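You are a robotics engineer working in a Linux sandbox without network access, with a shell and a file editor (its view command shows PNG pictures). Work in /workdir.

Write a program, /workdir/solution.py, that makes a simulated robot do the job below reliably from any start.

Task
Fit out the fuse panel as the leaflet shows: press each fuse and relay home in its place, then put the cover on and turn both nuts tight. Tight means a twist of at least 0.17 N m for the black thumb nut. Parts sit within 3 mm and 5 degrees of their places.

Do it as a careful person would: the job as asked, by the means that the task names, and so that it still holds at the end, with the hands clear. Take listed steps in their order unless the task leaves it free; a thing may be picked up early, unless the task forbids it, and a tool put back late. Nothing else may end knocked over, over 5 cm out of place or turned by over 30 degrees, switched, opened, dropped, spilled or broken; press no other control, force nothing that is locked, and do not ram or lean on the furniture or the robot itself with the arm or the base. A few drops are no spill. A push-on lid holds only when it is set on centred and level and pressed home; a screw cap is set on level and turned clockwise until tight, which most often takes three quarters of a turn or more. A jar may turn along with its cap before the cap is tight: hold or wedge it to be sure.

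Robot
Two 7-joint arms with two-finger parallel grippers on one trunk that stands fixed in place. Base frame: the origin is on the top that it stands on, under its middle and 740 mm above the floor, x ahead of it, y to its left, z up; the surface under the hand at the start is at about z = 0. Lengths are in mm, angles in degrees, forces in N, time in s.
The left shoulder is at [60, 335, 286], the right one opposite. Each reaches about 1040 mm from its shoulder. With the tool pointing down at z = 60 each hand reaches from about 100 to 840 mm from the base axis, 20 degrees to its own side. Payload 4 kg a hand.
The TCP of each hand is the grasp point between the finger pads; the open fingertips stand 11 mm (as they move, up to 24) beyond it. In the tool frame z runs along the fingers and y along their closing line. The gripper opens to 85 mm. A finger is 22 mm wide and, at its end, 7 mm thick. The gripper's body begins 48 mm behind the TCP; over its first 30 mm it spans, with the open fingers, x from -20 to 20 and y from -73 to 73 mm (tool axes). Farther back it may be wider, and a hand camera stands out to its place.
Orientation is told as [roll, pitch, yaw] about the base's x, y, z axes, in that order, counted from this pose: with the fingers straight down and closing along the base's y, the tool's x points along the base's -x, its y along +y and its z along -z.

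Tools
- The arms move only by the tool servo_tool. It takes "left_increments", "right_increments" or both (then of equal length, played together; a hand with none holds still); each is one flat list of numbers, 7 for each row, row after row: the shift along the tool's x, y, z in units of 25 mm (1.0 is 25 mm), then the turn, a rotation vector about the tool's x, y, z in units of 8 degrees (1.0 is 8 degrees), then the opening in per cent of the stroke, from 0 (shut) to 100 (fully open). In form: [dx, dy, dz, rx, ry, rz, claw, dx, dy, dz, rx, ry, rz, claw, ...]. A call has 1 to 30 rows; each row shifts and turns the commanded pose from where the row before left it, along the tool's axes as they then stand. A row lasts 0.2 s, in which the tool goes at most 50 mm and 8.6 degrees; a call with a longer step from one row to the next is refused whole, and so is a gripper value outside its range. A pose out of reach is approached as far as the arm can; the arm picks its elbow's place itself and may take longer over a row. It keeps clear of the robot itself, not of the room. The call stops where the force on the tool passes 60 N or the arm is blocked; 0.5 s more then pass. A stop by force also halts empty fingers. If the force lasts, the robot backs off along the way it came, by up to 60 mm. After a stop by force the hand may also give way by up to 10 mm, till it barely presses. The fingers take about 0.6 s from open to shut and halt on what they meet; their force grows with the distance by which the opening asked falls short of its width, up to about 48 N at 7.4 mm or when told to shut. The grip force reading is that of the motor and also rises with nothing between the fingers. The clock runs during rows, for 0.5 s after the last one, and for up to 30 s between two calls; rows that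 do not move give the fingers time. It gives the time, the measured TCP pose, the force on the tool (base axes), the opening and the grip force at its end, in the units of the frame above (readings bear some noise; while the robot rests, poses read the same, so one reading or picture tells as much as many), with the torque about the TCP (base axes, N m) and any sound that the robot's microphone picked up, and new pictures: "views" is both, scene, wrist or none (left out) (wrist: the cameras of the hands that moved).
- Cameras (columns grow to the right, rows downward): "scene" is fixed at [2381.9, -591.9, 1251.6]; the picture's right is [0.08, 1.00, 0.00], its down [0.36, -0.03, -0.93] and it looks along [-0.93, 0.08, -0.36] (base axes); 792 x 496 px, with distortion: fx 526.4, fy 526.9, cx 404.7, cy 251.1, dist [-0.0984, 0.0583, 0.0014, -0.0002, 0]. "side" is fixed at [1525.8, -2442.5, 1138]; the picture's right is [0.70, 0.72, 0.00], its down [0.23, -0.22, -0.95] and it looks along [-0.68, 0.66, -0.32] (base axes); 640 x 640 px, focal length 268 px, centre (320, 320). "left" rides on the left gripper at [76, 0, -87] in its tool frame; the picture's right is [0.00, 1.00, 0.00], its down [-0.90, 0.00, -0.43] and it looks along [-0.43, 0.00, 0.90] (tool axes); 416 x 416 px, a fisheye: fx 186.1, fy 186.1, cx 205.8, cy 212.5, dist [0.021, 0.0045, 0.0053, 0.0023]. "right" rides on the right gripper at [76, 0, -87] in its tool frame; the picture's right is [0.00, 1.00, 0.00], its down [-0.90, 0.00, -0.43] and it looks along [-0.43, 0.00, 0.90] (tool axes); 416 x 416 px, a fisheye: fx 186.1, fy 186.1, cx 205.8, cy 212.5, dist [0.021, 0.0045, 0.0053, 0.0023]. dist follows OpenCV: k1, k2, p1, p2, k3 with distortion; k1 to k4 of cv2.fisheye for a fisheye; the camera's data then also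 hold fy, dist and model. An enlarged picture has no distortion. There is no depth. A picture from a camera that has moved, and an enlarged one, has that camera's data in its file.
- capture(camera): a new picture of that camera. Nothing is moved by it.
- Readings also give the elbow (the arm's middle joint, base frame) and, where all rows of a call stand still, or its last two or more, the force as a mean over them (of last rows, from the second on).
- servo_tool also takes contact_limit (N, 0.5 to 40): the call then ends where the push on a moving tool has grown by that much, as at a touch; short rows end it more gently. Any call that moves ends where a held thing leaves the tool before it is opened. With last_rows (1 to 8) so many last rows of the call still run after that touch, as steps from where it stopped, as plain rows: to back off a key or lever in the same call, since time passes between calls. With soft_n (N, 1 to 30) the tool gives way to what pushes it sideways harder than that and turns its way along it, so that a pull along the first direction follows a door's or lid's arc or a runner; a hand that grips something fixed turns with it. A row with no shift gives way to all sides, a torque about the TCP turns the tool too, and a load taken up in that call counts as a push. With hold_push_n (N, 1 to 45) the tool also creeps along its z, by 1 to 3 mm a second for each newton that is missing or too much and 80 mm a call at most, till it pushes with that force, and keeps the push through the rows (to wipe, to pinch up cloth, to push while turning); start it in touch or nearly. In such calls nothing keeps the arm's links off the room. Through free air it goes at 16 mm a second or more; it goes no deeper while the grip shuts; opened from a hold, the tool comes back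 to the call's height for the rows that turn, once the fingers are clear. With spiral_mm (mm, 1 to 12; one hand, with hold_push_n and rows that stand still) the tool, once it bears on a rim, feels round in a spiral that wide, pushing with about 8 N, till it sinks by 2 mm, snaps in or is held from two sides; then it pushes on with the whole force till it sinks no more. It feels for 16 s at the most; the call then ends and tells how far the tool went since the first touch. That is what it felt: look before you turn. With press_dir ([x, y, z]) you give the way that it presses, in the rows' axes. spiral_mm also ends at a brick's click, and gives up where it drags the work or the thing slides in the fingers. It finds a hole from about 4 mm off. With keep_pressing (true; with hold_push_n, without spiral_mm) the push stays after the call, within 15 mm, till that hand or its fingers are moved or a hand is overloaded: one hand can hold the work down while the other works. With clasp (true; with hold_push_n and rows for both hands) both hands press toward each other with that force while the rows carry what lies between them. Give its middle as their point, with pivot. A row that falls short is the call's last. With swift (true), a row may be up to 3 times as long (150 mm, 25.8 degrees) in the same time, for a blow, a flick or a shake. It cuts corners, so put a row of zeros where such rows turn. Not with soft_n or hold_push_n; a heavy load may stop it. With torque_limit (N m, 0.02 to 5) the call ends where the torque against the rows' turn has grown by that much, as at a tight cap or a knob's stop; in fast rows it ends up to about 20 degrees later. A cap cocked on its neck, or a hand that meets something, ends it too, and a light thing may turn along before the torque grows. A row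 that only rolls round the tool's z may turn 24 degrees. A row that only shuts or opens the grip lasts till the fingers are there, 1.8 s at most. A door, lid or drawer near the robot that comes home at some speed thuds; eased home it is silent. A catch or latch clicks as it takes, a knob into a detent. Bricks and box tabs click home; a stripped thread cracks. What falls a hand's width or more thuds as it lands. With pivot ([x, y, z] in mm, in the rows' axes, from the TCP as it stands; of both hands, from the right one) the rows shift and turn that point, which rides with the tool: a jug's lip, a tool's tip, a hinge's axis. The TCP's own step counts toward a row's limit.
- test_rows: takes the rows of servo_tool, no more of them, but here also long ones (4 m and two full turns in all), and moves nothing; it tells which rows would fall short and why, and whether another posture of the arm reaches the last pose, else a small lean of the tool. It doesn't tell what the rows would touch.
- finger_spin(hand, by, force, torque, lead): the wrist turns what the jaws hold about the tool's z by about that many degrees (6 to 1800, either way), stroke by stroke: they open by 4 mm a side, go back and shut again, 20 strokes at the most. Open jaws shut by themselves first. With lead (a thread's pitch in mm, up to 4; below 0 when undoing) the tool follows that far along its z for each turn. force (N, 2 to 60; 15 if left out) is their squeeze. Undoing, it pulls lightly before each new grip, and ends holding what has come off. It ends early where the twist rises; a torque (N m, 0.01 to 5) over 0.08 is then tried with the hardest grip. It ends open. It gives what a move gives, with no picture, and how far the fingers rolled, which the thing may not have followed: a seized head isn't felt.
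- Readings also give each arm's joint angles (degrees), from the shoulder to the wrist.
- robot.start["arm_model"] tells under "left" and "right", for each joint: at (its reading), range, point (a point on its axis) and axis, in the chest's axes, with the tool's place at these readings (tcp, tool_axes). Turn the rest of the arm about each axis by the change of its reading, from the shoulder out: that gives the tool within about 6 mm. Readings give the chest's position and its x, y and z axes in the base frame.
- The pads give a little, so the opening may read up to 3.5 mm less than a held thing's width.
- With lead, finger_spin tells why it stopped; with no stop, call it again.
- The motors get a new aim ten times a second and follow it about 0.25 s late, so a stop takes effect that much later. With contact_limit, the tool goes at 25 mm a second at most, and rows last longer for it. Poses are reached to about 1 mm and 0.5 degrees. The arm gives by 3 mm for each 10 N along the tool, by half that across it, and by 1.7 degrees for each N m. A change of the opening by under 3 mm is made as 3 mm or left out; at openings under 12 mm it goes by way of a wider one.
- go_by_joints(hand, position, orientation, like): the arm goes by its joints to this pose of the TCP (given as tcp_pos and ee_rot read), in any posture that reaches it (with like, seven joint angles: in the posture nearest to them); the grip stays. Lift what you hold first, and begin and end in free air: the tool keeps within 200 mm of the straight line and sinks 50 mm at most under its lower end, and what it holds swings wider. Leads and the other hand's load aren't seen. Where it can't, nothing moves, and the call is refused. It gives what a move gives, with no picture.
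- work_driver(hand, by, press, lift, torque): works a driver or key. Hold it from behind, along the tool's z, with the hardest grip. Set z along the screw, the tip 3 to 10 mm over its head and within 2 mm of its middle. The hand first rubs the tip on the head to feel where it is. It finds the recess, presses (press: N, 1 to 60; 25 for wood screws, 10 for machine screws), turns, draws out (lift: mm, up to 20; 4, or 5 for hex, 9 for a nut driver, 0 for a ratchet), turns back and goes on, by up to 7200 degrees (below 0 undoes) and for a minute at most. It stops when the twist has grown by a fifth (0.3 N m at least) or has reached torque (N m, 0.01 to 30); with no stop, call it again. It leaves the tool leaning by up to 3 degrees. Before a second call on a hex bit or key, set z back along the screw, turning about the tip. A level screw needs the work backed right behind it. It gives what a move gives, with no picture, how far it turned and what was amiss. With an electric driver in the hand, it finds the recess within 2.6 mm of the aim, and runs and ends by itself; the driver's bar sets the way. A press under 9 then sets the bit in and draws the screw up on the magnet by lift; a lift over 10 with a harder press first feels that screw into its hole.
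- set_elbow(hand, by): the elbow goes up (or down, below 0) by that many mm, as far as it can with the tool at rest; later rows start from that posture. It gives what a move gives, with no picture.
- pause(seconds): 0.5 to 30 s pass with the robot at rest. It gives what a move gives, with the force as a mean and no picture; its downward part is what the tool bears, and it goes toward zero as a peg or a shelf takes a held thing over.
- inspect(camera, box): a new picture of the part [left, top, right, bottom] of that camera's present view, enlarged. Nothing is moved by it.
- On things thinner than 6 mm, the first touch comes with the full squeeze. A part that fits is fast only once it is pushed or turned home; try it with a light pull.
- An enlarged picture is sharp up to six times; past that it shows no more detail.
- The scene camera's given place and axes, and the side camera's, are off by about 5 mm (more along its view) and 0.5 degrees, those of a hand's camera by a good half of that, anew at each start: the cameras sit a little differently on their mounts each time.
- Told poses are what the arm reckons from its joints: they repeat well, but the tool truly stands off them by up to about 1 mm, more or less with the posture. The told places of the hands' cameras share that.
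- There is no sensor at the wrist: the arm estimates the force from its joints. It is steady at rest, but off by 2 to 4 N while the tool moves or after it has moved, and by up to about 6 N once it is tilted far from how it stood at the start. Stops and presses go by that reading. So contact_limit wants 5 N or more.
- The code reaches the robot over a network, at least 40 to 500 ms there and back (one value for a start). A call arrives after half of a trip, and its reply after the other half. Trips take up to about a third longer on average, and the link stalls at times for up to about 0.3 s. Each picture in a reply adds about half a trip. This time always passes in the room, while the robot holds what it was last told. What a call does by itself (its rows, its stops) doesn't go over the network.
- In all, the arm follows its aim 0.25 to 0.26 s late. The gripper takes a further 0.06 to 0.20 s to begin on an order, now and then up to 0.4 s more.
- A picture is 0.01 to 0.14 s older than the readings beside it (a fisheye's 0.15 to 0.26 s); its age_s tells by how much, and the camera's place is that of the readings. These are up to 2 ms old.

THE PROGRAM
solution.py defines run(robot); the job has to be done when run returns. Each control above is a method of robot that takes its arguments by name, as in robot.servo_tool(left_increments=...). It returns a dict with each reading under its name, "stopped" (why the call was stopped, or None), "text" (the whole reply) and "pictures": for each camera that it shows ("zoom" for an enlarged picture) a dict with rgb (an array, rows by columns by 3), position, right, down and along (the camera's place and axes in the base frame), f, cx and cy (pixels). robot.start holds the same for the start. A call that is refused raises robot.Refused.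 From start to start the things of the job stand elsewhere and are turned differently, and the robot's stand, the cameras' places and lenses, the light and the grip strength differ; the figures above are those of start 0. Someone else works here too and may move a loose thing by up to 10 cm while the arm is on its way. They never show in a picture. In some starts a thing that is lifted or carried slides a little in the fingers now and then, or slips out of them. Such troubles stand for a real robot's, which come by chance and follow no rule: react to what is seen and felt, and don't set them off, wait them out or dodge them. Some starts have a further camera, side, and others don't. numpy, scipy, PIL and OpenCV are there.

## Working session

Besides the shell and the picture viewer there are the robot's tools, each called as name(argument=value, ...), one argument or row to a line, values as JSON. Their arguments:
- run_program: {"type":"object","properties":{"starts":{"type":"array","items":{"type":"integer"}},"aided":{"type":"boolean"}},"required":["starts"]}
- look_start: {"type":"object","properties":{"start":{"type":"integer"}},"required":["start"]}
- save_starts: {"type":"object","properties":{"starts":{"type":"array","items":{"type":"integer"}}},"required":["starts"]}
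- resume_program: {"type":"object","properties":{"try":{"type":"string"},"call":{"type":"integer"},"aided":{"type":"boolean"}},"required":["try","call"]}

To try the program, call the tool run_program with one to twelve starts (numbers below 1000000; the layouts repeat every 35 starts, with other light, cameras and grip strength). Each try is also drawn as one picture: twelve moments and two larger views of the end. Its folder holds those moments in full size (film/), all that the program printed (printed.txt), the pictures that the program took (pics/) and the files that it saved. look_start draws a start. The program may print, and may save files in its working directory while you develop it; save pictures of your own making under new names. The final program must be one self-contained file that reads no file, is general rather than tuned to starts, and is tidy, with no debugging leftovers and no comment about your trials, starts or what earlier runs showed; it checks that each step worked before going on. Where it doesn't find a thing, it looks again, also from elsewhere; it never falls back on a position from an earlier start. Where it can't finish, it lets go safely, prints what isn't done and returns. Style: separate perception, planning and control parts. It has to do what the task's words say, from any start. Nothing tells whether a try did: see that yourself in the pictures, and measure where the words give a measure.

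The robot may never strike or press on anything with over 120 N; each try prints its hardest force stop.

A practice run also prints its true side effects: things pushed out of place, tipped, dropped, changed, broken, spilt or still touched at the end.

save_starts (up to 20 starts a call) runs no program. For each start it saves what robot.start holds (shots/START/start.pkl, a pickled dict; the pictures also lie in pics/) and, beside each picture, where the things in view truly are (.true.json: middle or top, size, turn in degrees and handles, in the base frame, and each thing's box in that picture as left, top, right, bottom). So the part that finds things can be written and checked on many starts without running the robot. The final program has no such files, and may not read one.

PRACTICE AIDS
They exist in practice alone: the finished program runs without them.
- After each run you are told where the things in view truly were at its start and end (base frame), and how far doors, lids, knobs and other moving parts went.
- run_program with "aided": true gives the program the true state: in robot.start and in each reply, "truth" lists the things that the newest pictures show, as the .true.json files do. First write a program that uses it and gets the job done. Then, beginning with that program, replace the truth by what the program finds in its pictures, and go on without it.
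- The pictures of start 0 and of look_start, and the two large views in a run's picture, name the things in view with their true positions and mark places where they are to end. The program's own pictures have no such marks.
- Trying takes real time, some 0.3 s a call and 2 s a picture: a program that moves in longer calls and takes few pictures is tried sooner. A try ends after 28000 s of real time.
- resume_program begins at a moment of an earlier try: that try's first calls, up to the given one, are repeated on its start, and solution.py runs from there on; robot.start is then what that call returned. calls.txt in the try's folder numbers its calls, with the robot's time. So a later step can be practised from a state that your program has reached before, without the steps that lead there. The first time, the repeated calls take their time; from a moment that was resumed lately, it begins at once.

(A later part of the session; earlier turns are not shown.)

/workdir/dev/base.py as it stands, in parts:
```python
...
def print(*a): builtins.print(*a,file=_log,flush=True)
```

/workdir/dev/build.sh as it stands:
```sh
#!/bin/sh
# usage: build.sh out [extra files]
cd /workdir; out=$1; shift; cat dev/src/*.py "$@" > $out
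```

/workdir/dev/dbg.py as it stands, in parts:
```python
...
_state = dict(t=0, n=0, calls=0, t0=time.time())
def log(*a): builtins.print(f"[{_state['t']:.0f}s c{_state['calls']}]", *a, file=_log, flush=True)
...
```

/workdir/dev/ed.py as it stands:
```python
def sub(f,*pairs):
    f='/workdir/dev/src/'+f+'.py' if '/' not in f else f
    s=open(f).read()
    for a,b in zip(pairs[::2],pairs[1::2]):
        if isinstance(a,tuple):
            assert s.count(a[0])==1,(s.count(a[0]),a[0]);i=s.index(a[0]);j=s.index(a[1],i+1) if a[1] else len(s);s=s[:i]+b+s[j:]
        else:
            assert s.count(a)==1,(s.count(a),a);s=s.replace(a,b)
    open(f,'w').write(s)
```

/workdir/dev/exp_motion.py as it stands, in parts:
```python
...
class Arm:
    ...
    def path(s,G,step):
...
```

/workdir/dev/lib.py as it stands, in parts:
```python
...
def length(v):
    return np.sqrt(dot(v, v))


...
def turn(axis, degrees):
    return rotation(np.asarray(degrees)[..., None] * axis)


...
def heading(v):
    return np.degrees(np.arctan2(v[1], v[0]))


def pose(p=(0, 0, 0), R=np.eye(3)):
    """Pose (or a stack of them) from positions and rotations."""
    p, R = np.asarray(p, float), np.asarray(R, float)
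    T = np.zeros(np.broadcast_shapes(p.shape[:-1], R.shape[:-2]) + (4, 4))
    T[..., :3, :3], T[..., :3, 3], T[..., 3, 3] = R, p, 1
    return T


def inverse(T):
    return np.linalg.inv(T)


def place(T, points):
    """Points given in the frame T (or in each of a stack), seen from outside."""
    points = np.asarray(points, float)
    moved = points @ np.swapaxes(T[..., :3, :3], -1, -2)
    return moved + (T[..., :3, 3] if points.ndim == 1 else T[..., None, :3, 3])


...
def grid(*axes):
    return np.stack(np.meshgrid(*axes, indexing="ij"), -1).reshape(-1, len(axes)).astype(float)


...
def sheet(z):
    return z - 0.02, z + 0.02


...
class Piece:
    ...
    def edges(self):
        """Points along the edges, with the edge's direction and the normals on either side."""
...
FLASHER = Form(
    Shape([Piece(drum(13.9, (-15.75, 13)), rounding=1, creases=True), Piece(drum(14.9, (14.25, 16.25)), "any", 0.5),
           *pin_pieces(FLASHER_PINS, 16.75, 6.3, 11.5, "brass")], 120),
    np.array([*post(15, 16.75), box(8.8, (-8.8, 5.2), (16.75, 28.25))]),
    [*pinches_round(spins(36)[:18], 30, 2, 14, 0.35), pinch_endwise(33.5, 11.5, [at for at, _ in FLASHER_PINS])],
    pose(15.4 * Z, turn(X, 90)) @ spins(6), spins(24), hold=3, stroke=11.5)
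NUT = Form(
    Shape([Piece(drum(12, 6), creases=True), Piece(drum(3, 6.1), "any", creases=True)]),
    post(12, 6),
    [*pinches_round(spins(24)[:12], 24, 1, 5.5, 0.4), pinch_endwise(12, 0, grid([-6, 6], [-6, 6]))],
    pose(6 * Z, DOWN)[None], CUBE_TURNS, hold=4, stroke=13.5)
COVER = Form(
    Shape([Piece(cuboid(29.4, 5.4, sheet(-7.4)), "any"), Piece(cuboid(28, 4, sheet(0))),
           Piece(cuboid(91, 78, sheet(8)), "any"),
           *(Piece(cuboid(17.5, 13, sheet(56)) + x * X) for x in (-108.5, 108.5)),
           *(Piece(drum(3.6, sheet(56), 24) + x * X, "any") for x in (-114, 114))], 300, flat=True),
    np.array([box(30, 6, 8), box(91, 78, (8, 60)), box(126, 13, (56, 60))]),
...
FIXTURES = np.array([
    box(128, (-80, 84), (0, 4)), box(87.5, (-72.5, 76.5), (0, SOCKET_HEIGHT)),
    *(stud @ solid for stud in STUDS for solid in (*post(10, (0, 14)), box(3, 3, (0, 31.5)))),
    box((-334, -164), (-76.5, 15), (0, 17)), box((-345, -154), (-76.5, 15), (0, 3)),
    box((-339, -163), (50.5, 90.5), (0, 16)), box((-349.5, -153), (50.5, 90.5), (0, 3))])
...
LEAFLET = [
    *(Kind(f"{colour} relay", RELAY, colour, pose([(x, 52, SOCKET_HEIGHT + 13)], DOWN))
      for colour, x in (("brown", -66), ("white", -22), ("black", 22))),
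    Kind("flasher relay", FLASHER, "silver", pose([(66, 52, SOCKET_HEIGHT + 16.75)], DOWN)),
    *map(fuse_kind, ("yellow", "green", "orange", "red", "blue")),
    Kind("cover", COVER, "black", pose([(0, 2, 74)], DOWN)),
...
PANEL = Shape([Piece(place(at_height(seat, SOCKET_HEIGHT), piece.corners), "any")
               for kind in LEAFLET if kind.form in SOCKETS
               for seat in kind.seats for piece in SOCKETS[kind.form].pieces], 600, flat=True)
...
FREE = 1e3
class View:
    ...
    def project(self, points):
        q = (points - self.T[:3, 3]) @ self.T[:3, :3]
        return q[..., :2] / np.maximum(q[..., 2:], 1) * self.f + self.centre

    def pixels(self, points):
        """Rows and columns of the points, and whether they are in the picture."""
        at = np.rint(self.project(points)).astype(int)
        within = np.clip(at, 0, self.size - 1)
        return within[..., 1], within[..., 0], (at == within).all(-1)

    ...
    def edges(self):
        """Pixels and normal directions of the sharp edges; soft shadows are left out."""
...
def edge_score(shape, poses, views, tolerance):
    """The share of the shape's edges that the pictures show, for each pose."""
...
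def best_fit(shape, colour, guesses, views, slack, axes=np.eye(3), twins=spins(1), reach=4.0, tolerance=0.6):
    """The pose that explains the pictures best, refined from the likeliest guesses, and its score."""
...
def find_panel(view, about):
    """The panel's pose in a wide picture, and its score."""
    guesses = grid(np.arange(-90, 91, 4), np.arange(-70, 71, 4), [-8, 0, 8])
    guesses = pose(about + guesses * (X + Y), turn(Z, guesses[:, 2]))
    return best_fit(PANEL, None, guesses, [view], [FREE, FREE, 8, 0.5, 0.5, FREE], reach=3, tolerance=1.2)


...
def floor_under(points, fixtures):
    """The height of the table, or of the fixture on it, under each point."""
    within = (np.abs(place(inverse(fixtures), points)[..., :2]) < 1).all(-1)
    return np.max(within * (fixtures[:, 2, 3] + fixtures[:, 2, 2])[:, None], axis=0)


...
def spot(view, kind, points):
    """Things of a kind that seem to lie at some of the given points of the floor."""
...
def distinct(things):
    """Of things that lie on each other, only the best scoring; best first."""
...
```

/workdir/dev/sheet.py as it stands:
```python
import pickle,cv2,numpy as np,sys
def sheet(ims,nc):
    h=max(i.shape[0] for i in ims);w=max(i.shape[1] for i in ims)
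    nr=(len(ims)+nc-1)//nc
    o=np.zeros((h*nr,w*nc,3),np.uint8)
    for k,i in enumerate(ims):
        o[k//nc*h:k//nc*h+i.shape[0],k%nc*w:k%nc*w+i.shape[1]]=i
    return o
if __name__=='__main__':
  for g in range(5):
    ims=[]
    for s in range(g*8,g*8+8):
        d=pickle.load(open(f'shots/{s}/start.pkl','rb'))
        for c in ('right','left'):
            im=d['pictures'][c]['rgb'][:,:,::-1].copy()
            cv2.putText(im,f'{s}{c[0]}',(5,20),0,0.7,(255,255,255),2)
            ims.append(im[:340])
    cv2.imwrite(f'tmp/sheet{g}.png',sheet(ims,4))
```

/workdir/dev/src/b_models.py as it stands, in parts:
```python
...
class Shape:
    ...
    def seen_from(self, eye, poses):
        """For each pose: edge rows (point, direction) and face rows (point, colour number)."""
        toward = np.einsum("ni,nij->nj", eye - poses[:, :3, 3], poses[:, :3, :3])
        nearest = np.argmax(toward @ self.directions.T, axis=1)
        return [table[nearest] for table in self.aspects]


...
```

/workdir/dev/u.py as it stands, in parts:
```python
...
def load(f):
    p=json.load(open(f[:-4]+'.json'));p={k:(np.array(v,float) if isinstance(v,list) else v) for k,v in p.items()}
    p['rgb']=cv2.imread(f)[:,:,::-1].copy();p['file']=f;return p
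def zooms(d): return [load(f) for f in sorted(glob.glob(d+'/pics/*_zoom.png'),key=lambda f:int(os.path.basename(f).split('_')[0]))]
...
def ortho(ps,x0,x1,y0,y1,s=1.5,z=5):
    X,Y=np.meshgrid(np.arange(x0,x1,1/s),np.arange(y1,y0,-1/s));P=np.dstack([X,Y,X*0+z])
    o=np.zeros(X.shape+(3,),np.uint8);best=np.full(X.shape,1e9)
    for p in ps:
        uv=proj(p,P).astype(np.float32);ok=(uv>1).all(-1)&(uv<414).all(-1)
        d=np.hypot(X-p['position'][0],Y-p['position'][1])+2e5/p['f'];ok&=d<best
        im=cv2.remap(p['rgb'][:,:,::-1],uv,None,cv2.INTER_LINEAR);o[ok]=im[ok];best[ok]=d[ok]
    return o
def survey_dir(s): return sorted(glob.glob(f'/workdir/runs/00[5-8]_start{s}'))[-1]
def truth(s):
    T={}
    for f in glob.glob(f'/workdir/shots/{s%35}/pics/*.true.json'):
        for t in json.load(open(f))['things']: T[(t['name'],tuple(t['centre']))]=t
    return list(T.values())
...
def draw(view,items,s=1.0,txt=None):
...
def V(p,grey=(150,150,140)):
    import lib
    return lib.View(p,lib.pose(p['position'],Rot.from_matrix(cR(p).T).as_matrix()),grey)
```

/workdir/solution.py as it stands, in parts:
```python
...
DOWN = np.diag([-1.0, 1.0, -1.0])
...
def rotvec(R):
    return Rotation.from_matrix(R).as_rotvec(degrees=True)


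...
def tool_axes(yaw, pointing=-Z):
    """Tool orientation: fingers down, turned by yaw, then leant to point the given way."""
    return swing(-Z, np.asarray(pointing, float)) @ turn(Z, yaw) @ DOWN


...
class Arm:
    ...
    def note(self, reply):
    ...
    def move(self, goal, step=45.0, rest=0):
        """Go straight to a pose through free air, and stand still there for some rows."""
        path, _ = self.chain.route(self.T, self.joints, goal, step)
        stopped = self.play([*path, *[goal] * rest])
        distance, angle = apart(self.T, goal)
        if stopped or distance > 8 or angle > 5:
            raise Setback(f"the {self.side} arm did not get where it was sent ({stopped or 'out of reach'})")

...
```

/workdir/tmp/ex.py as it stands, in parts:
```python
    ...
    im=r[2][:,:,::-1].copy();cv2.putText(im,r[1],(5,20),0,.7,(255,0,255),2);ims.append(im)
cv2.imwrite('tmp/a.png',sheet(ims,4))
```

```bash
cd /workdir && cut -c1-330 runs/012_start35/log.txt runs/012_start28/log.txt; ls runs/012_start28 runs/012_start28/pics | head -20 | tr '\n' ' '; tail -3 runs/012_start35/calls.txt | cut -c1-250; df -h /workdir | tail -1
```

```text
[22s c8] panel [583.67 -41.11  -4.14] -0.20674919527334276 0.5697915867587757 [123. 127. 131.]
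[36s c18] cal [-0.01 -2.6  -5.06 -0.17  0.1  -0.05] [580.08 -40.06   0.  ] -0.12140580015108068 0.21289426551977794
[48s c21] station [ 760.63 -174.02  243.59] [ 0.33  0.08 -0.94] [ -7.9  56.8 -61.7  51.6  55.5  73.1 143.2]
[52s c29] station [ 526.   -179.85  213.  ] [ 0.  0. -1.] [-17.2  45.5 -66.9  84.5  42.4  77.7 127.8]
[55s c36] station [ 246.   -179.73  213.  ] [ 0.  0. -1.] [-42.5  20.4 -98.5 126.2  23.8  59.3 110.9]
[59s c44] parked [ -74.9   46.  -121.5  100.9   38.8  103.9  134.4] 53.49098205566406
[62s c45]    TEXT left ['left hand out of reach, approached as far as the arm can: row 9 (row 9: joint 6, 7 at its end (1 is at the shoulder); short by 22.0 mm and 0.0 degrees)']
[12s c7] panel [574.66 -86.04   1.55] -0.12917925195705737 0.5618698651524525 [143. 145. 149.]
[28s c17] cal [-2.39  1.71  3.88 -0.42 -0.12 -0.13] [579.98 -89.64   0.  ] -0.08139250589632728 0.23177210953883534
[40s c20] station [ 760.64 -174.06  243.6 ] [ 0.33  0.08 -0.94] [ -6.6  55.1 -55.6  51.4  50.   71.2 145. ]
[44s c28] station [ 526.   -180.17  213.  ] [ 0.  0. -1.] [-15.3  42.5 -60.7  84.5  37.5  74.9 131.1]
[49s c35] station [ 246.  -180.4  213. ] [ 0.  0. -1.] [-47.8  13.7 -96.6 126.7  16.6  56.  121.4]
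[54s c43] parked [ -76.1   44.7 -120.4  101.    38.   102.4  135.8] 49.23791193962097
[58s c46] panel [579.45 -93.08   2.75] -0.41981136119943957 0.5113494488950262 [255. 255. 255.]
[74s c56] cal [ 0.42 -0.04  3.02  0.19  0.41 -0.27] [580.11 -90.14   0.  ] 0.2605931954002213 0.23440951377485672
[86s c59] station [759.7   60.6  242.41] [ 0.32 -0.13 -0.94] [ 26.2  51.9  16.7  41.1 -15.4  68.5 165. ]
[90s c67] station [526.    70.22 213.  ] [ 0.  0. -1.] [ 39.3  34.9  18.   76.5 -11.   70.1 159.4]
[94s c74] station [246.  70. 213.] [ 0.  0. -1.] [ 66.4   8.5  13.7 116.4  -2.2  55.6 128.3]
[100s c82] parked [ 51.2  -9.4  43.3 104.7   6.5  82.4 170.9] 92.6657600402832
runs/012_start28: calls.txt events.pkl film film.png log.txt pics printed.txt solution.py views.pkl  runs/012_start28/pics: 000_left.json 000_left.png 000_right.json 000_right.png 000_scene.json 000_scene.png 000_side.json 000_side.png 43 57.2 s servo_tool
44 59.0 s servo_tool
45 62.4 s servo_tool
/dev/vda        252G  2.5G   79G   4% /
```

```bash
cd /workdir && cat >> dev/src/c_see.py <<'E'
def find_leaflet(views, panel):
    """The foot of the leaflet, with x along it and y behind it: the nearest long line left of the panel."""
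    points = []
    for view in views:
        rays = view.rays(view.edges[0])
        points.append(view.T[:3, 3] - rays * view.T[2, 3] / rays[:, 2:])
    points = np.vstack(points)
    points = points[(points[:, 1] > panel[1, 3] + 125) & (np.abs(points - (500, 250, 0)) < (400, 200, 1)).all(1)]
    lines = []
    for R in turn(Z, np.arange(-30, 30, 0.5)):
        cells = np.unique(np.floor(points @ R[:, 0] / 4) + 1j * np.floor(points @ R[:, 1] / 2))
        rows, counts = np.unique(cells.imag, return_counts=True)
        lines += [(pose(R @ (4 * np.median(cells.real[cells.imag == row]), 2 * row, 0), R), count)
                  for row, count in zip(rows, counts) if count > 50]
    if not lines:
        return None
    nearest = min(T[1, 3] for T, _ in lines)
    return max((line for line in lines if line[0][1, 3] < nearest + 25), key=lambda line: line[1])[0]


E
dev/build.sh dev/lib.py; cat > tmp/t2.py <<'E'
import sys;sys.path.insert(0,'dev')
from u import *
from lib import *
from u import sheet
import time,multiprocessing as mp
cv2.setNumThreads(1)
def tiles(s):
    ps=zooms(survey_dir(s));ps=[p for p in ps if p['along'][2]<-.7 and 400<p['f']<900 and abs(p['position'][2]-317)<30]
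    out=[]
    for pp in ([p for p in ps if p['position'][1]>-50],[p for p in ps if p['position'][1]<-50]):
        grey=np.percentile(np.concatenate([p['rgb'][::8,::8].reshape(-1,3) for p in pp]),55,axis=0);out+=[(p,grey) for p in pp]
    return out
def one(s):
    tl=tiles(s);vs=[V(*t) for t in tl];t=time.time()
    pv=[v for v in vs if v.T[1,3]<-50 and v.pixels(np.array([[480,-80,24.],[600,-80,24.]]))[2].any()]+[v for v in vs if v.T[1,3]>-50 and v.pixels(np.array([[540,-20,24.]]))[2].any()]
    P,sc=best_fit(PANEL,None,pose(grid(np.arange(480,600,4),np.arange(-100,-20,4),[0])),pv,[FREE,FREE,8,.5,.5,1],reach=3,tolerance=2)
    P=pose([*P[:2,3],0]);L=find_leaflet(vs,P)
    o=ortho([t[0] for t in tl],150,850,-150,400,.32,0)
    f=lambda p:(int((p[0]-150)*.32),int((400-p[1])*.32))
    if L is not None: cv2.line(o,f(place(L,[-210,0,0])),f(place(L,[210,0,0])),(255,0,255),1)
    cv2.rectangle(o,f(place(P,[-128,-80,0])),f(place(P,[128,84,0])),(255,0,255),1);cv2.putText(o,str(s),(3,14),0,.5,(255,0,255),1)
    return P,L,o,time.time()-t
if __name__=='__main__':
    with mp.Pool(2) as p: R=p.map(one,range(35))
    pickle.dump([r[:2] for r in R],open('tmp/panels.pkl','wb'))
    print([(s,*r[1][:2,3].astype(int).tolist(),round(heading(r[1][:3,0]))) if r[1] is not None else s for s,r in enumerate(R)],R[5][3])
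    cv2.imwrite('tmp/a.png',sheet([r[2] for r in R],7))
E
rm tmp/a.png; export OMP_NUM_THREADS=1 OPENBLAS_NUM_THREADS=1; time python tmp/t2.py
```

```text
[(0, 546, 204, 8), (1, 440, 161, 3), (2, 423, 208, 2), (3, 498, 229, 2), (4, 474, 155, 4), 5, (6, 469, 96, 2), (7, 473, 124, 2), (8, 396, 107, -3), (9, 408, 62, 2), (10, 477, 100, -7), (11, 497, 157, 2), (12, 410, 128, 2), (13, 529, 206, 6), (14, 480, 117, -2), (15, 430, 56, 0), (16, 611, 232, 6), (17, 431, 197, -2), (18, 458, 214, 10), (19, 648, 209, 4), (20, 453, 196, -7), (21, 514, 217, 6), (22, 422, 161, 6), (23, 565, 222, 6), (24, 555, 121, 20), (25, 468, 200, 6), (26, 508, 129, 9), (27, 510, 192, -4), (28, 403, 53, 0), (29, 456, 227, 7), (30, 507, 181, 2), (31, 586, 225, 0), (32, 358, 106, -2), (33, 557, 108, 23), (34, 439, 203, -9)] 1.7944328784942627
real	0m41.943s
user	1m10.790s
sys	0m0.938s
```

View /workdir/tmp/a.png

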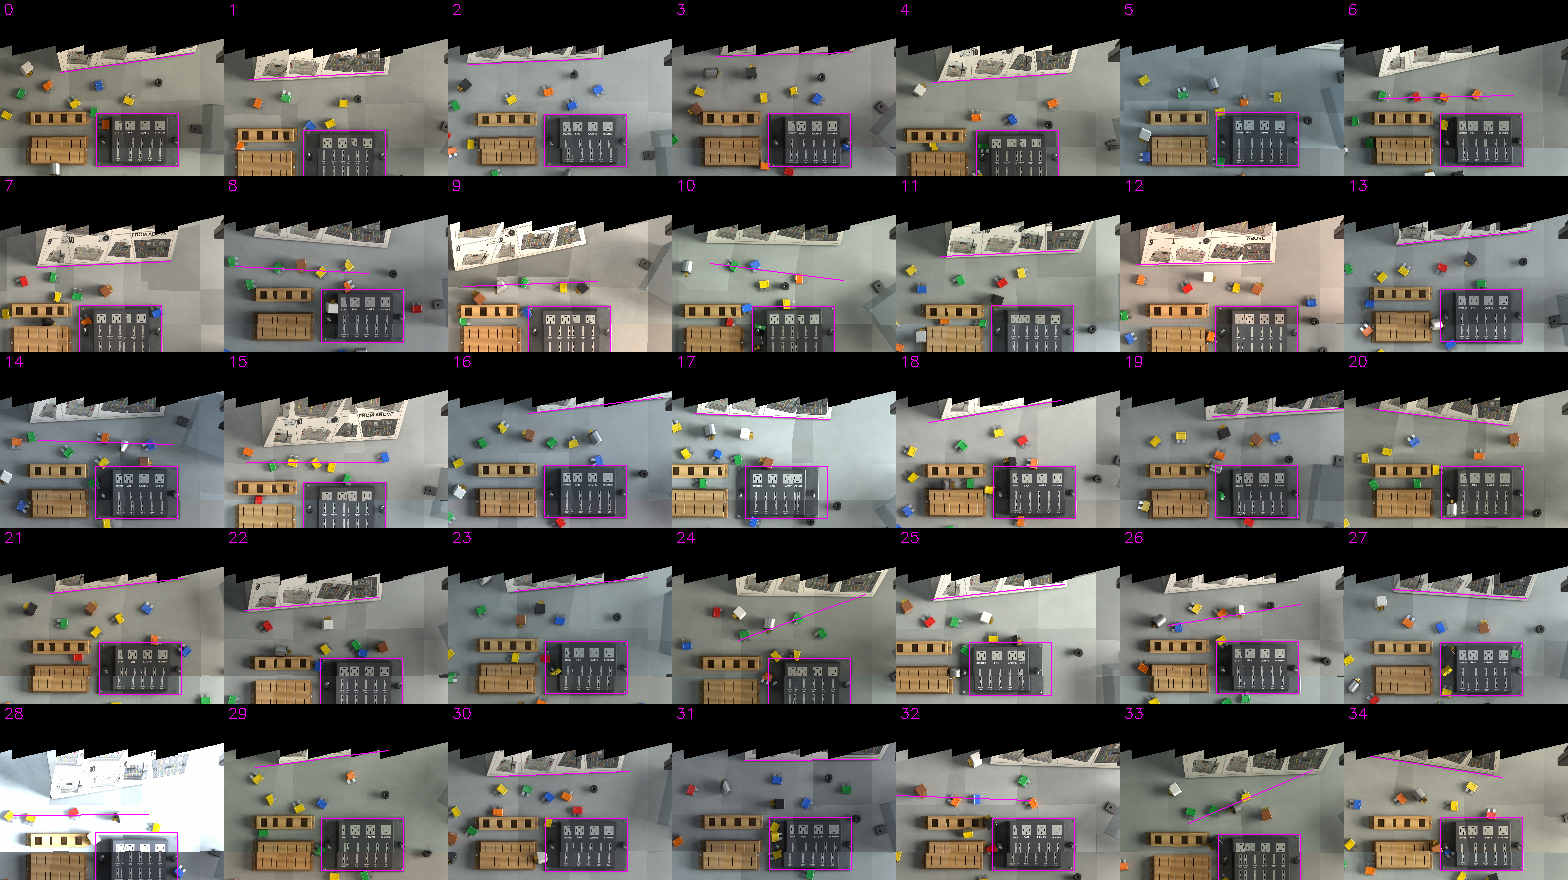

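```bash
cd /workdir && python - <<'E'
import sys;sys.path.insert(0,'dev')
from ed import sub
sub('c_see',("def find_leaflet(",None),'''def find_leaflet(views, panel):
    """The frame at the near end of the leaflet's foot, which is the first long line left of the panel."""
    rays = [(view.T[:3, 3], view.rays(view.edges[0])) for view in views]
    points = np.vstack([eye - sight * eye[2] / sight[:, 2:] for eye, sight in rays])
    points = points[(points[:, 1] > panel[1, 3] + 125) & (length(points - (500, 200, 0)) < 400)]
    lines = []
    for R in turn(Z, np.arange(-30, 30, 0.5)):
        along, across = np.floor((points @ R)[:, :2] / (4, 3)).T
        row, cell = np.divmod(np.unique(1000 * across + along + 100), 1000)
        ends = np.flatnonzero(np.abs(np.diff(cell, append=1e9)) + 9 * np.diff(row, append=1e9) > 3)
        for first, last in zip(np.r_[0, ends + 1], ends):
            if last - first > 50:
                lines.append((last - first, pose(R @ (4 * (cell[first] - 100), 3 * row[first], 0), R)))
    middles = np.array([place(T, 2 * count * X)[1] for count, T in lines])
    nearest = [line for line, middle in zip(lines, middles) if middle < middles.min() + 25]
    return max(nearest, key=lambda line: line[0], default=(0, None))[1]


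''',"np.arange(-90, 91, 4), np.arange(-70, 71, 4)","np.arange(-100, 101, 4), np.arange(-60, 61, 4)")
sub('/workdir/tmp/t2.py',"np.arange(480,600,4)","np.arange(440,600,4)")
E
dev/build.sh dev/lib.py; export OMP_NUM_THREADS=1 OPENBLAS_NUM_THREADS=1; python tmp/t2.py; cat > tmp/t3.py <<'E'
from t2 import *
PL=pickle.load(open('tmp/panels.pkl','rb'))
def one(s):
    P,L=PL[s];t=time.time();pts=grid(np.arange(30,1000,6),np.arange(-440,400,6),[0])
    if L is not None:
        q=place(inverse(L),pts);pts=pts[(q[:,1]<-10)|(q[:,0]<-10-.5*q[:,1])]
    pts[:,2]=floor_under(pts,P@FIXTURES);pts=pts[pts[:,2]<15];F=[]
    for tl in tiles(s):
        v=V(*tl);q=pts[v.pixels(pts)[2]]
        for k in LEAFLET:
            if k.form is not COVER:
                for th in spot(v,k,q):
                    c=v.project(th.T[:3,3]);th.im=cv2.getRectSubPix(draw(v,[(k.form.shape,th.T)]),(120,120),tuple(map(float,c)));F.append(th)
    T=truth(s);msg=[];ims=[];S=[]
    F=distinct(F)
    for k in LEAFLET:
        if k.form is COVER: continue
        f=[th for th in F if th.kind is k];n=len(k.seats);tr=[np.array(t['centre'][:2]) for t in T if t['name'].replace('blade ','')==k.name]
        S.append((min([th.score for th in f[:n]]+[0 if len(f)<n else 1]),f[n].score if len(f)>n else 0))
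        for c in tr:
            r=[i for i,th in enumerate(f) if length(th.T[:2,3]-c)<20]
            if not r or r[0]>=n: msg.append((k.name,c.tolist(),r[:1],[round(float(th.score),2) for th in f[:n+1]]))
        if k.form in (NUT,FLASHER) or k.colour=='black':
            for th in f[:n]:
                im=cv2.resize(th.im,(96,96),interpolation=cv2.INTER_AREA);cv2.putText(im,f'{s} {th.score:.2f}',(2,11),0,.4,(255,255,255),1);ims.append(im)
    print(s,round(time.time()-t),msg,flush=True) if msg else 0
    return ims,S,[(LEAFLET.index(th.kind),th.T,th.score) for th in F]
if __name__=='__main__':
    with mp.Pool(2) as p: R=p.map(one,range(35))
    S=np.array([r[1] for r in R]);print(np.percentile(S[...,0],[0,10,50],axis=0),np.percentile(S[...,1],[50,90,100],axis=0),sep='\n')
    cv2.imwrite('tmp/a.png',sheet(sum([r[0] for r in R],[]),16));pickle.dump([r[2] for r in R],open('tmp/found.pkl','wb'))
E
rm tmp/a.png; time python tmp/t3.py
```

```text
[(0, 321, 178, 8), (1, 212, 149, 3), (2, 199, 197, 2), (3, 278, 223, 2), (4, 258, 147, 4), 5, (6, 252, 157, 12), (7, 262, 115, 3), (8, 231, 211, -5), (9, 170, 100, 12), (10, 251, 190, -1), (11, 261, 146, 2), (12, 201, 120, 1), (13, 290, 181, 6), (14, 239, 177, 3), (15, 259, 110, 2), (16, 401, 210, 6), (17, 217, 206, -2), (18, 273, 185, 10), (19, 412, 193, 4), (20, 227, 224, -7), (21, 294, 197, 6), (22, 188, 139, 5), (23, 329, 197, 6), (24, 347, 197, -1), (25, 255, 168, 6), (26, 281, 192, 6), (27, 291, 208, -4), (28, 300, 99, 9), (29, 300, 209, 7), (30, 235, 174, 2), (31, 362, 222, 0), (32, 369, 218, -2), (33, 330, 173, 2), (34, 225, 236, -8)] 1.6068494319915771
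9 15 [('orange fuse', [112.0, -118.0], [], [0.61])]
10 15 [('green fuse', [423.0, -79.0], [], [0.86, 0.63])]
11 14 [('white relay', [226.0, -102.0], [], [])]
28 13 [('white relay', [433.0, -11.0], [], []), ('yellow fuse', [631.0, 19.0], [5], [0.8, 0.73, 0.7, 0.66, 0.62]), ('orange fuse', [181.0, 51.0], [], []), ('orange fuse', [240.0, 43.0], [], [])]
32 12 [('white relay', [391.0, 215.0], [], [])]
[[0.33 0.   0.52 0.25 0.27 0.   0.   0.54 0.47 0.37]
 [0.48 0.32 0.54 0.3  0.51 0.55 0.47 0.68 0.59 0.55]
 [0.66 0.61 0.67 0.46 0.65 0.67 0.64 0.73 0.7  0.66]]
[[0.   0.   0.   0.3  0.   0.   0.   0.   0.   0.39]
 [0.   0.33 0.31 0.35 0.   0.   0.   0.   0.   0.48]
 [0.   0.42 0.53 0.37 0.62 0.   0.   0.   0.   0.5 ]]
real	4m31.221s
user	7m54.765s
sys	0m1.360s
```

View /workdir/tmp/a.png

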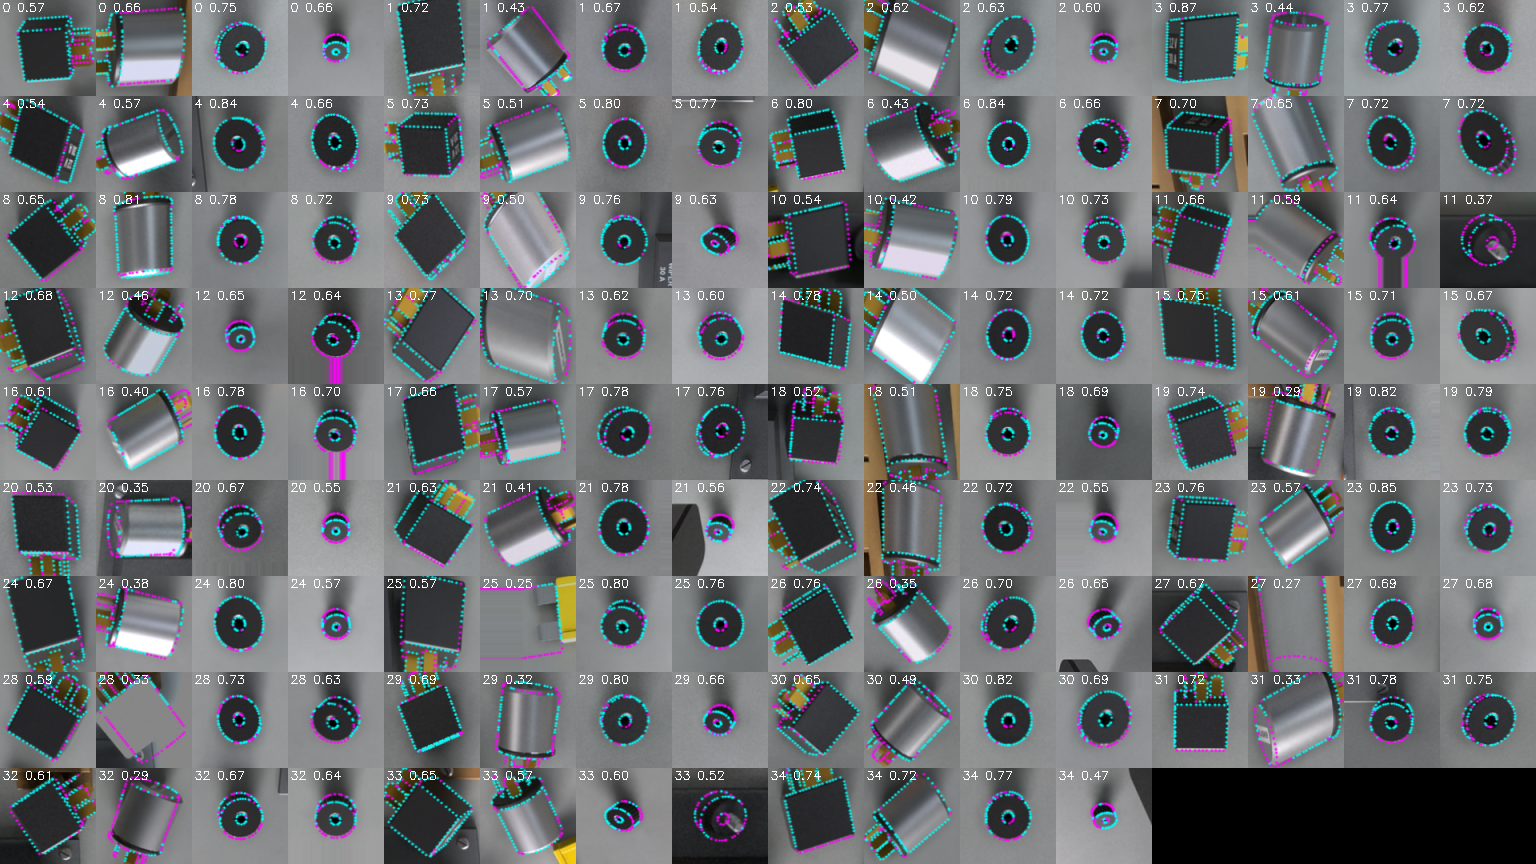

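```bash
cd /workdir && cat > tmp/t4.py <<'E'
from t2 import *
F=pickle.load(open('tmp/found.pkl','rb'));PL=pickle.load(open('tmp/panels.pkl','rb'))
ims=[]
for s,c in ((9,(112,-118,5)),(10,(423,-79,15)),(11,(226,-102,14)),(32,(391,215,14)),(25,place(PL[25][0],[-140,0,15]))):
    vs=[V(*t) for t in tiles(s)];c=np.array(c,float);v=min(vs,key=lambda v:np.abs(v.project(c)-208).max())
    ims.append(cv2.resize(cv2.getRectSubPix(draw(v,[]),(200,200),tuple(map(float,v.project(c)))),(300,300)))
    u,w=v.project(c+5*Z).astype(int).clip(0,415);print(cv2.cvtColor(v.image,cv2.COLOR_RGB2HSV)[w,u],[(k,T[:3,3],round(sc,2)) for k,T,sc in F[s] if length(T[:3,3]-c)<30])
cv2.imwrite('tmp/a.png',sheet(ims,5))
B=[];W=[];S=[];WH=[]
for s in range(0,35,2):
    if s==28: continue
    for v in [V(*t) for t in tiles(s)]:
        hsv=cv2.cvtColor(cv2.blur(v.image,(3,3)),cv2.COLOR_RGB2HSV)
        a,b,i=v.pixels(place(PL[s][0],grid(np.arange(-320,-175,7),np.arange(-65,5,7),[17])));W+=list(hsv[a[i],b[i]])
        for k,T,sc in F[s]:
            if k<4 and sc>.6 and v.pixels(T[:3,3])[2] and edge_score(LEAFLET[k].form.shape,T[None],[v],1)>.6:
                sh=LEAFLET[k].form.shape;r=sh.seen_from(v.T[:3,3],T[None])[1][0]
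                for L,c in ((B,'brass'),([[],WH,[],S][k],None)):
                    a,b,i=v.pixels(place(T,r[r[:,3]==sh.colours.index(c),:3]));L+=list(hsv[a[i],b[i]])
for L in (B,W,S,WH): print(np.percentile(L,[5,15,30,50,70,85,95],axis=0).T)
E
rm tmp/a.png; python tmp/t4.py
```

```text
[29.17  0.48  1.29] []
[165.52   0.08   1.7 ] [(10, array([414.14, -90.6 ,  19.77]), np.float64(0.33)), (10, array([429.22, -65.26,  10.05]), np.float64(0.2))]
[22.39  0.01  1.08] [(3, array([ 221.68, -110.3 ,   15.09]), np.float64(0.34))]
[10.84  0.02  1.57] []
[237.46   0.05   1.55] [(10, array([365.44, -37.49,   5.75]), np.float64(0.38))]
[[35.93 38.08 39.16 39.9  40.66 41.32 42.46]
 [ 0.36  0.49  0.63  0.71  0.74  0.78  0.82]
 [ 0.41  0.52  0.64  0.78  0.92  1.09  1.32]]
[[29.08 30.19 30.84 31.54 32.25 32.92 33.85]
 [ 0.43  0.45  0.47  0.49  0.51  0.52  0.62]
 [ 0.37  0.99  1.06  1.12  1.18  1.23  1.3 ]]
[[ 17.67 194.12 213.15 224.48 232.67 244.49 305.09]
 [  0.01   0.02   0.03   0.04   0.08   0.1    0.16]
 [  0.47   0.57   0.65   1.02   1.19   1.6    1.79]]
[[  4.18  12.05  21.27  45.63 232.34 283.18 344.14]
 [  0.01   0.02   0.02   0.03   0.05   0.09   0.15]
 [  0.84   1.13   1.56   1.7    1.77   1.89   2.1 ]]
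```

View /workdir/tmp/a.png

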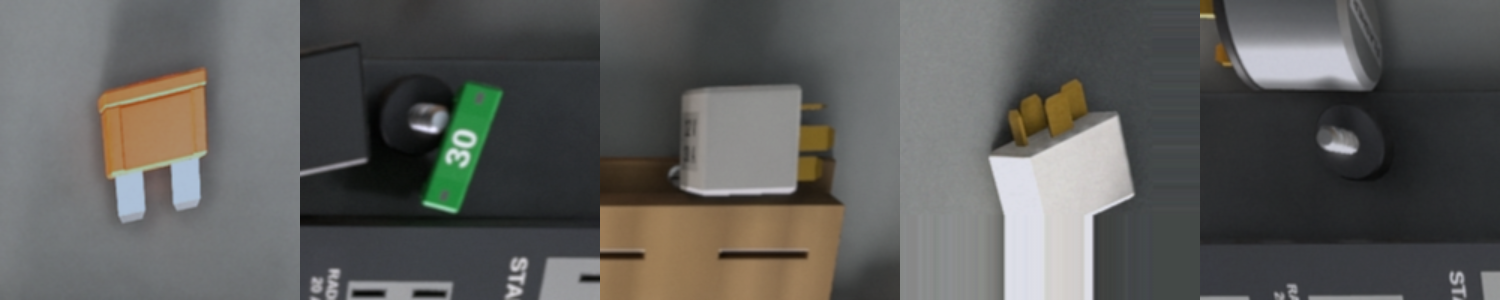

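```bash
cd /workdir && grep -v "joints allow" runs/010_start0/log.txt | sed -n '/shot a06/,/shot a08/p' | cut -c1-210; grep -o "heard[^']*" runs/010_start0/log.txt
```

```text
   shot a06 [('yellow blade fuse', [509.0, -39.0, 44.0], 0.0, 0)]
right t 53.6 to [509.85 -39.8   64.89] err [ 1.15  0.6   0.71 -0.5   0.1  -0.4 ] F [-0.1 -1.1  1.2] w 8.8
right t 54.4 to [509.85 -39.8   61.89] err [ 0.55 -0.5   3.11 -0.   -0.1   0.  ] F [ 0.  -1.8  5.5] w 8.8
right t 55.2 to [509.85 -39.8   58.89] err [ 0.05 -1.5   1.31  0.1  -0.2  -0.  ] F [-1.4 -4.3  9.1] w 8.8
right t 56.0 to [509.85 -39.8   55.89] err [ 0.15 -1.5   3.21 -0.1  -0.1   0.  ] F [-3.7 -6.7 16.2] w 8.8
right t 56.9 to [509.85 -39.8   53.89] err [ 0.15 -1.1   4.51 -0.4  -0.2  -0.1 ] F [ -4.9 -10.9  23.7] w 8.8
right t 57.7 to [509.85 -39.8   51.89] err [ 0.45 -1.2   1.61  0.    0.3  -0.1 ] F [ -6.3 -13.   27.1] w 8.8
right t 58.5 to [509.85 -39.8   49.89] err [ 0.25 -1.2   3.51  0.    0.   -0.  ] F [ -7.8 -15.6  34.3] w 8.8
right t 59.3 to [509.85 -39.8   47.89] err [ 0.25 -1.2   5.51  0.    0.    0.1 ] F [-11.  -19.3  44.1] w 8.8
   shot a07 [('yellow blade fuse', [510.0, -40.0, 28.0], 0.0, 0)]
[ 0.25 -1.2  -0.49  0.    0.    0.1 ] [ -9.4 -18.2  38.6]
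right t 63.6 grip 15 14.3 0.1 F [-0.1  0.4  0.3] [510.  -41.1  53.4]
right t 64.7 to [509.85 -39.8  103.89] err [ -2.45   7.8  -19.89   0.7    0.1    0.1 ] F [ 1.  -0.2  1.4] w 14.3
   shot a08 [('yellow blade fuse', [510.0, -40.0, 28.0], 0.0, 0)]
heard: snap
```

```bash
cd /workdir && cat > tmp/exp2.py <<'E'
def run(robot):
    a=Arm(robot,'right')
    def inc(d,n=1,r=(0,0,0),**k):
        D=a.T[:3,:3].T@np.array(d,float)/25/n
        a.note(robot.servo_tool(right_increments=[*map(float,D),*[x/8/n for x in r],a.opening/.85]*n,**k))
    def show(t): log(t,a.T[:3,3],rotvec(a.T[:3,:3]@DOWN).round(1),'F',a.force,a.width)
    a.opening=0;a.move(pose([700,-230,60],DOWN),rest=2);q0=a.joints;show('start')
    for d in [.25]*9+[-.25]*9+[0,0]:
        inc([0,d,0]);log(d,(a.T[:3,3]-[700,-230,60]).round(1),rotvec(a.T[:3,:3]@DOWN).round(1),(a.joints-q0).round(1))
    a.move(pose([700,-230,35],DOWN));show('above')
    inc([0,0,-25],12,contact_limit=10);show('touch');inc([0,0,0],3);show('still');inc([0,0,20],2);show('up20')
    inc([0,0,-40],20,contact_limit=35);show('touch35');inc([0,0,30],2);show('up30')
    a.move(pose([700,-230,26],DOWN));show('near');inc([0,0,0],8,hold_push_n=30);show('push30');inc([0,0,30],2);show('up30')
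    a.move(pose([700,-230,26],DOWN));show('near');inc([0,0,0],3,hold_push_n=20,spiral_mm=3);show('spiral');inc([0,0,30],2);show('up30')
    a.move(pose([380,-370,340],tool_axes(-90)));log(a.joints)
    a.note(robot.go_by_joints(hand='right',position=[380,-370,340],orientation=[0,0,-90],like=[-50,20,-90,90,20,90,50]));show('gbj');log(a.joints)
    inc([0,0,-20],2);show('down20')
E
dev/build.sh solution.py dev/dbg.py tmp/exp2.py
```

```text
(no output)
```

resume_program(
  try="012_start35",
  call=4,
)

```text
start 35: the program crashed; ended at 12 s after 0 calls; force stops 0; side effects: none; picture: runs/013_start35/film.png
truly, at the start (base frame, mm): panel cover middle [872.0, -7.0, 34.0], turned -2.0 degrees; yellow blade fuse middle [171.0, 46.0, 4.0], turned 63.0 degrees; yellow blade fuse middle [131.0, -98.0, 4.0], turned 5.0 degrees; yellow blade fuse middle [379.0, 81.0, 4.0], turned -53.0 degrees; yellow blade fuse middle [552.0, 90.0, 4.0], turned -111.0 degrees; green blade fuse middle [313.0, -218.0, 4.0], turned -127.0 degrees; green blade fuse middle [435.0, 51.0, 4.0], turned -5.0 degrees; green blade fuse middle [218.0, 105.0, 4.0], turned -25.0 degrees; orange blade fuse middle [470.0, 12.0, 8.0], turned -180.0 degrees; orange blade fuse middle [300.0, 128.0, 4.0], turned -53.0 degrees; red blade fuse middle [580.0, -250.0, 4.0], turned 2.0 degrees; blue blade fuse middle [545.0, -171.0, 4.0], turned -37.0 degrees; blue blade fuse middle [463.0, 134.0, 4.0], turned 12.0 degrees; brown relay middle [495.0, -261.0, 14.0], turned -140.0 degrees; white relay middle [231.0, 177.0, 14.0], turned -53.0 degrees; black relay middle [258.0, -229.0, 14.0], turned 95.0 degrees
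truly, at the end (base frame, mm): panel cover middle [872.0, -7.0, 34.0], turned -2.0 degrees; yellow blade fuse middle [171.0, 46.0, 4.0], turned 63.0 degrees; yellow blade fuse middle [131.0, -98.0, 4.0], turned 5.0 degrees; yellow blade fuse middle [379.0, 81.0, 4.0], turned -53.0 degrees; yellow blade fuse middle [552.0, 90.0, 4.0], turned -111.0 degrees; green blade fuse middle [313.0, -218.0, 4.0], turned -127.0 degrees; green blade fuse middle [435.0, 51.0, 4.0], turned -5.0 degrees; green blade fuse middle [218.0, 105.0, 4.0], turned -25.0 degrees; orange blade fuse middle [470.0, 12.0, 8.0], turned -180.0 degrees; orange blade fuse middle [300.0, 128.0, 4.0], turned -53.0 degrees; red blade fuse middle [580.0, -250.0, 4.0], turned 2.0 degrees; blue blade fuse middle [545.0, -171.0, 4.0], turned -37.0 degrees; blue blade fuse middle [463.0, 134.0, 4.0], turned 12.0 degrees; brown relay middle [495.0, -261.0, 14.0], turned -140.0 degrees; white relay middle [231.0, 177.0, 14.0], turned -53.0 degrees; black relay middle [258.0, -229.0, 14.0], turned 95.0 degrees
Traceback (most recent call last):
  File "solution.py", line 890, in run
    a=Arm(robot,'right')
  File "solution.py", line 812, in __init__
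    self.lens = start["pictures"][side]
                ~~~~~~~~~~~~~~~~~^^^^^^
KeyError: 'right'
```

```bash
cd /workdir && cut -c1-300 $(ls -d runs/* | tail -1)/log.txt | sed 's/  */ /g'
```

```text
(no output)
```

```bash
cd /workdir && cat >> dev/dbg.py <<'E'
_init = Arm.__init__
def _init2(self, robot, side):
    if side not in robot.start['pictures']: robot.start['pictures'][side] = robot.capture(camera=side)['pictures'][side]; _state['calls'] += 1
    _init(self, robot, side)
Arm.__init__ = _init2
E
dev/build.sh solution.py dev/dbg.py tmp/exp2.py
```

```text
(no output)
```

resume_program(
  try="012_start35",
  call=4,
)

```text
start 35: the program ran to its end; ended at 74 s after 37 calls; force stops 0; side effects: none; picture: runs/014_start35/film.png
truly, at the start (base frame, mm): panel cover middle [872.0, -7.0, 34.0], turned -2.0 degrees; yellow blade fuse middle [171.0, 46.0, 4.0], turned 63.0 degrees; yellow blade fuse middle [131.0, -98.0, 4.0], turned 5.0 degrees; yellow blade fuse middle [379.0, 81.0, 4.0], turned -53.0 degrees; yellow blade fuse middle [552.0, 90.0, 4.0], turned -111.0 degrees; green blade fuse middle [313.0, -218.0, 4.0], turned -127.0 degrees; green blade fuse middle [435.0, 51.0, 4.0], turned -5.0 degrees; green blade fuse middle [218.0, 105.0, 4.0], turned -25.0 degrees; orange blade fuse middle [470.0, 12.0, 8.0], turned -180.0 degrees; orange blade fuse middle [300.0, 128.0, 4.0], turned -53.0 degrees; red blade fuse middle [580.0, -250.0, 4.0], turned 2.0 degrees; blue blade fuse middle [545.0, -171.0, 4.0], turned -37.0 degrees; blue blade fuse middle [463.0, 134.0, 4.0], turned 12.0 degrees; brown relay middle [495.0, -261.0, 14.0], turned -140.0 degrees; white relay middle [231.0, 177.0, 14.0], turned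 -53.0 degrees; black relay middle [258.0, -229.0, 14.0], turned 95.0 degrees
truly, at the end (base frame, mm): panel cover middle [872.0, -7.0, 34.0], turned -2.0 degrees; yellow blade fuse middle [171.0, 46.0, 4.0], turned 63.0 degrees; yellow blade fuse middle [131.0, -98.0, 4.0], turned 5.0 degrees; yellow blade fuse middle [379.0, 81.0, 4.0], turned -53.0 degrees; yellow blade fuse middle [552.0, 90.0, 4.0], turned -111.0 degrees; green blade fuse middle [313.0, -218.0, 4.0], turned -127.0 degrees; green blade fuse middle [435.0, 51.0, 4.0], turned -5.0 degrees; green blade fuse middle [218.0, 105.0, 4.0], turned -25.0 degrees; orange blade fuse middle [470.0, 12.0, 8.0], turned -180.0 degrees; orange blade fuse middle [300.0, 128.0, 4.0], turned -53.0 degrees; red blade fuse middle [580.0, -250.0, 4.0], turned 2.0 degrees; blue blade fuse middle [545.0, -171.0, 4.0], turned -37.0 degrees; blue blade fuse middle [463.0, 134.0, 4.0], turned 12.0 degrees; brown relay middle [495.0, -261.0, 14.0], turned -140.0 degrees; white relay middle [231.0, 177.0, 14.0], turned -53.0 degrees; black relay middle [258.0, -229.0, 14.0], turned 95.0 degrees
```

```bash
cd /workdir && cut -c1-300 $(ls -d runs/* | tail -1)/log.txt | sed 's/  */ /g'
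```

```text
[15s c2] start [ 699.8 -230.3 59.3] [0. 0. 0.1] F [ 1.6 -1.2 -0.1] 0.0
[16s c3] 0.25 [-0.6 -0.1 -0.7] [0. 0. 0.1] [ 0. -0.1 0. 0. 0. 0. -0.1]
[17s c4] 0.25 [-0.6 0. -0.8] [0. 0. 0.1] [ 0. -0.1 0. 0. 0. 0. -0.1]
[18s c5] 0.25 [-0.2 0.9 -0.7] [0. 0. 0.1] [ 0.2 0. 0. -0.2 0. 0.1 -0.1]
[19s c6] 0.25 [-0.2 0.8 -0.8] [0. 0. 0.1] [ 0.1 0. 0. -0.2 0. 0.1 -0.1]
[19s c7] 0.25 [-0.2 0.8 -0.8] [0. 0. 0.1] [ 0.1 0. 0. -0.2 0. 0.1 -0.1]
[20s c8] 0.25 [-0.2 0.8 -0.8] [0. 0. 0.1] [ 0.1 0. 0. -0.2 0. 0.1 -0.1]
[21s c9] 0.25 [-0.2 0.8 -0.8] [0. 0. 0.1] [ 0.1 0. 0. -0.2 0. 0.1 -0.1]
[22s c10] 0.25 [-0.2 0.8 -0.8] [0. 0. 0.1] [ 0.1 0. 0. -0.2 0. 0.1 -0.1]
[23s c11] 0.25 [-0.8 2.5 -1. ] [0. 0. 0.1] [ 0.3 0. 0. -0.1 0. 0. -0.2]
[23s c12] -0.25 [-0.6 2.3 -0.9] [0. 0. 0.1] [ 0.3 0. 0. -0.1 0. 0. -0.2]
[24s c13] -0.25 [-0.1 0.5 -1. ] [0. 0. 0.1] [ 0.1 0. 0. -0.2 0. 0.1 -0.1]
[25s c14] -0.25 [-0.2 0.7 -1.1] [0. 0. 0.1] [ 0.2 0. 0. -0.2 0. 0.1 -0.1]
[26s c15] -0.25 [-0.2 0.7 -1. ] [0. 0. 0.1] [ 0.1 0. 0. -0.2 0. 0.1 -0.1]
[27s c16] -0.25 [-0.2 0.7 -1. ] [0. 0. 0.1] [ 0.2 0. 0. -0.2 0. 0.1 -0.1]
[27s c17] -0.25 [-0.2 0.7 -1. ] [0. 0. 0.1] [ 0.2 0. 0. -0.2 0. 0.1 -0.1]
[28s c18] -0.25 [-0.8 -0.1 -1.2] [0. 0. 0.1] [ 0. 0. 0. 0. 0. -0.1 -0.1]
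[29s c19] -0.25 [-0.6 0. -0.9] [0. 0. 0.1] [ 0. -0.1 0. 0. 0. 0. -0.1]
[30s c20] -0.25 [-0.7 -0.1 -1. ] [0. 0. 0.1] [ 0. 0. 0. 0. 0. 0. -0.1]
[31s c21] 0 [-0.7 0. -1. ] [0. 0. 0.1] [ 0. 0. 0. 0. 0. 0. -0.1]
[31s c22] 0 [-0.7 -0.1 -1. ] [0. 0. 0.1] [ 0. 0. 0. 0. 0. 0. -0.1]
[32s c23] above [ 700.7 -230.1 35.8] [-0.1 -0. 0.1] F [ 1.4 -0.8 1.3] 0.0
[35s c24] TEXT right ["stopped in row 9 (right hand): the force on the tool changed by as much as was asked; the commanded pose now lies on the row's line, as far along as the tool got"]
[35s c24] touch [ 700.3 -230.4 24. ] [0. 0. 0.1] F [-0.3 -1.6 2.3] 0.0
[36s c25] still [ 700.3 -230.4 24. ] [0. 0. 0.1] F [ 0.1 -1.6 1.8] 0.0
[37s c26] up20 [ 700.3 -229.8 44.7] [0. 0. 0.1] F [ 0.5 -0.4 -1.2] 0.0
[42s c27] touch35 [ 700.5 -230. 24.1] [-0.1 -0. 0.1] F [-12.6 -4. 30.7] 0.0
[42s c28] up30 [ 700.1 -230. 34.3] [0. 0. 0.1] F [ 1. -0.8 0.7] 0.0
[43s c29] near [ 700.1 -229.7 24.8] [ 0. 0. -0.4] F [ 0.9 -0.4 1.2] 0.0
[46s c30] push30 [ 700.6 -229.8 24.1] [-0.1 0. -0.4] F [-13.3 -2.6 30.1] 0.0
[46s c31] up30 [ 699.7 -230.1 33.7] [ 0. 0.1 -0.4] F [ 0.9 -0.6 -1.1] 0.0
[47s c32] near [ 700.5 -229.9 26.9] [-0. 0.1 0.1] F [ 0.9 -1.2 1.6] 0.0
[65s c33] TEXT right ['the right tool went since the first touch: [0.5, 2.0, 0.0]']
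[65s c33] spiral [ 701.3 -227.7 23.9] [ 0.1 0.1 -0.8] F [-3.7 -0.3 9.5] 0.0
[66s c34] up30 [ 700.6 -229.5 48.2] [0.1 0.1 0.2] F [ 0.9 0. -0.7] 0.0
[68s c35] [-22.9 1.8 -16.4 98.9 0.6 79. 96.2]
[73s c36] gbj [ 380.3 -370.2 340. ] [ 0.2 -0.2 -90. ] F [ 0.6 -1. -0.2] 0.0
[73s c36] [-75. 24.3 -94.8 97.2 24.4 85.2 67.7]
[74s c37] down20 [ 379.7 -369.8 319.7] [ 0.1 -0.1 -90. ] F [ 0.8 -1. 0.3] 0.0
```

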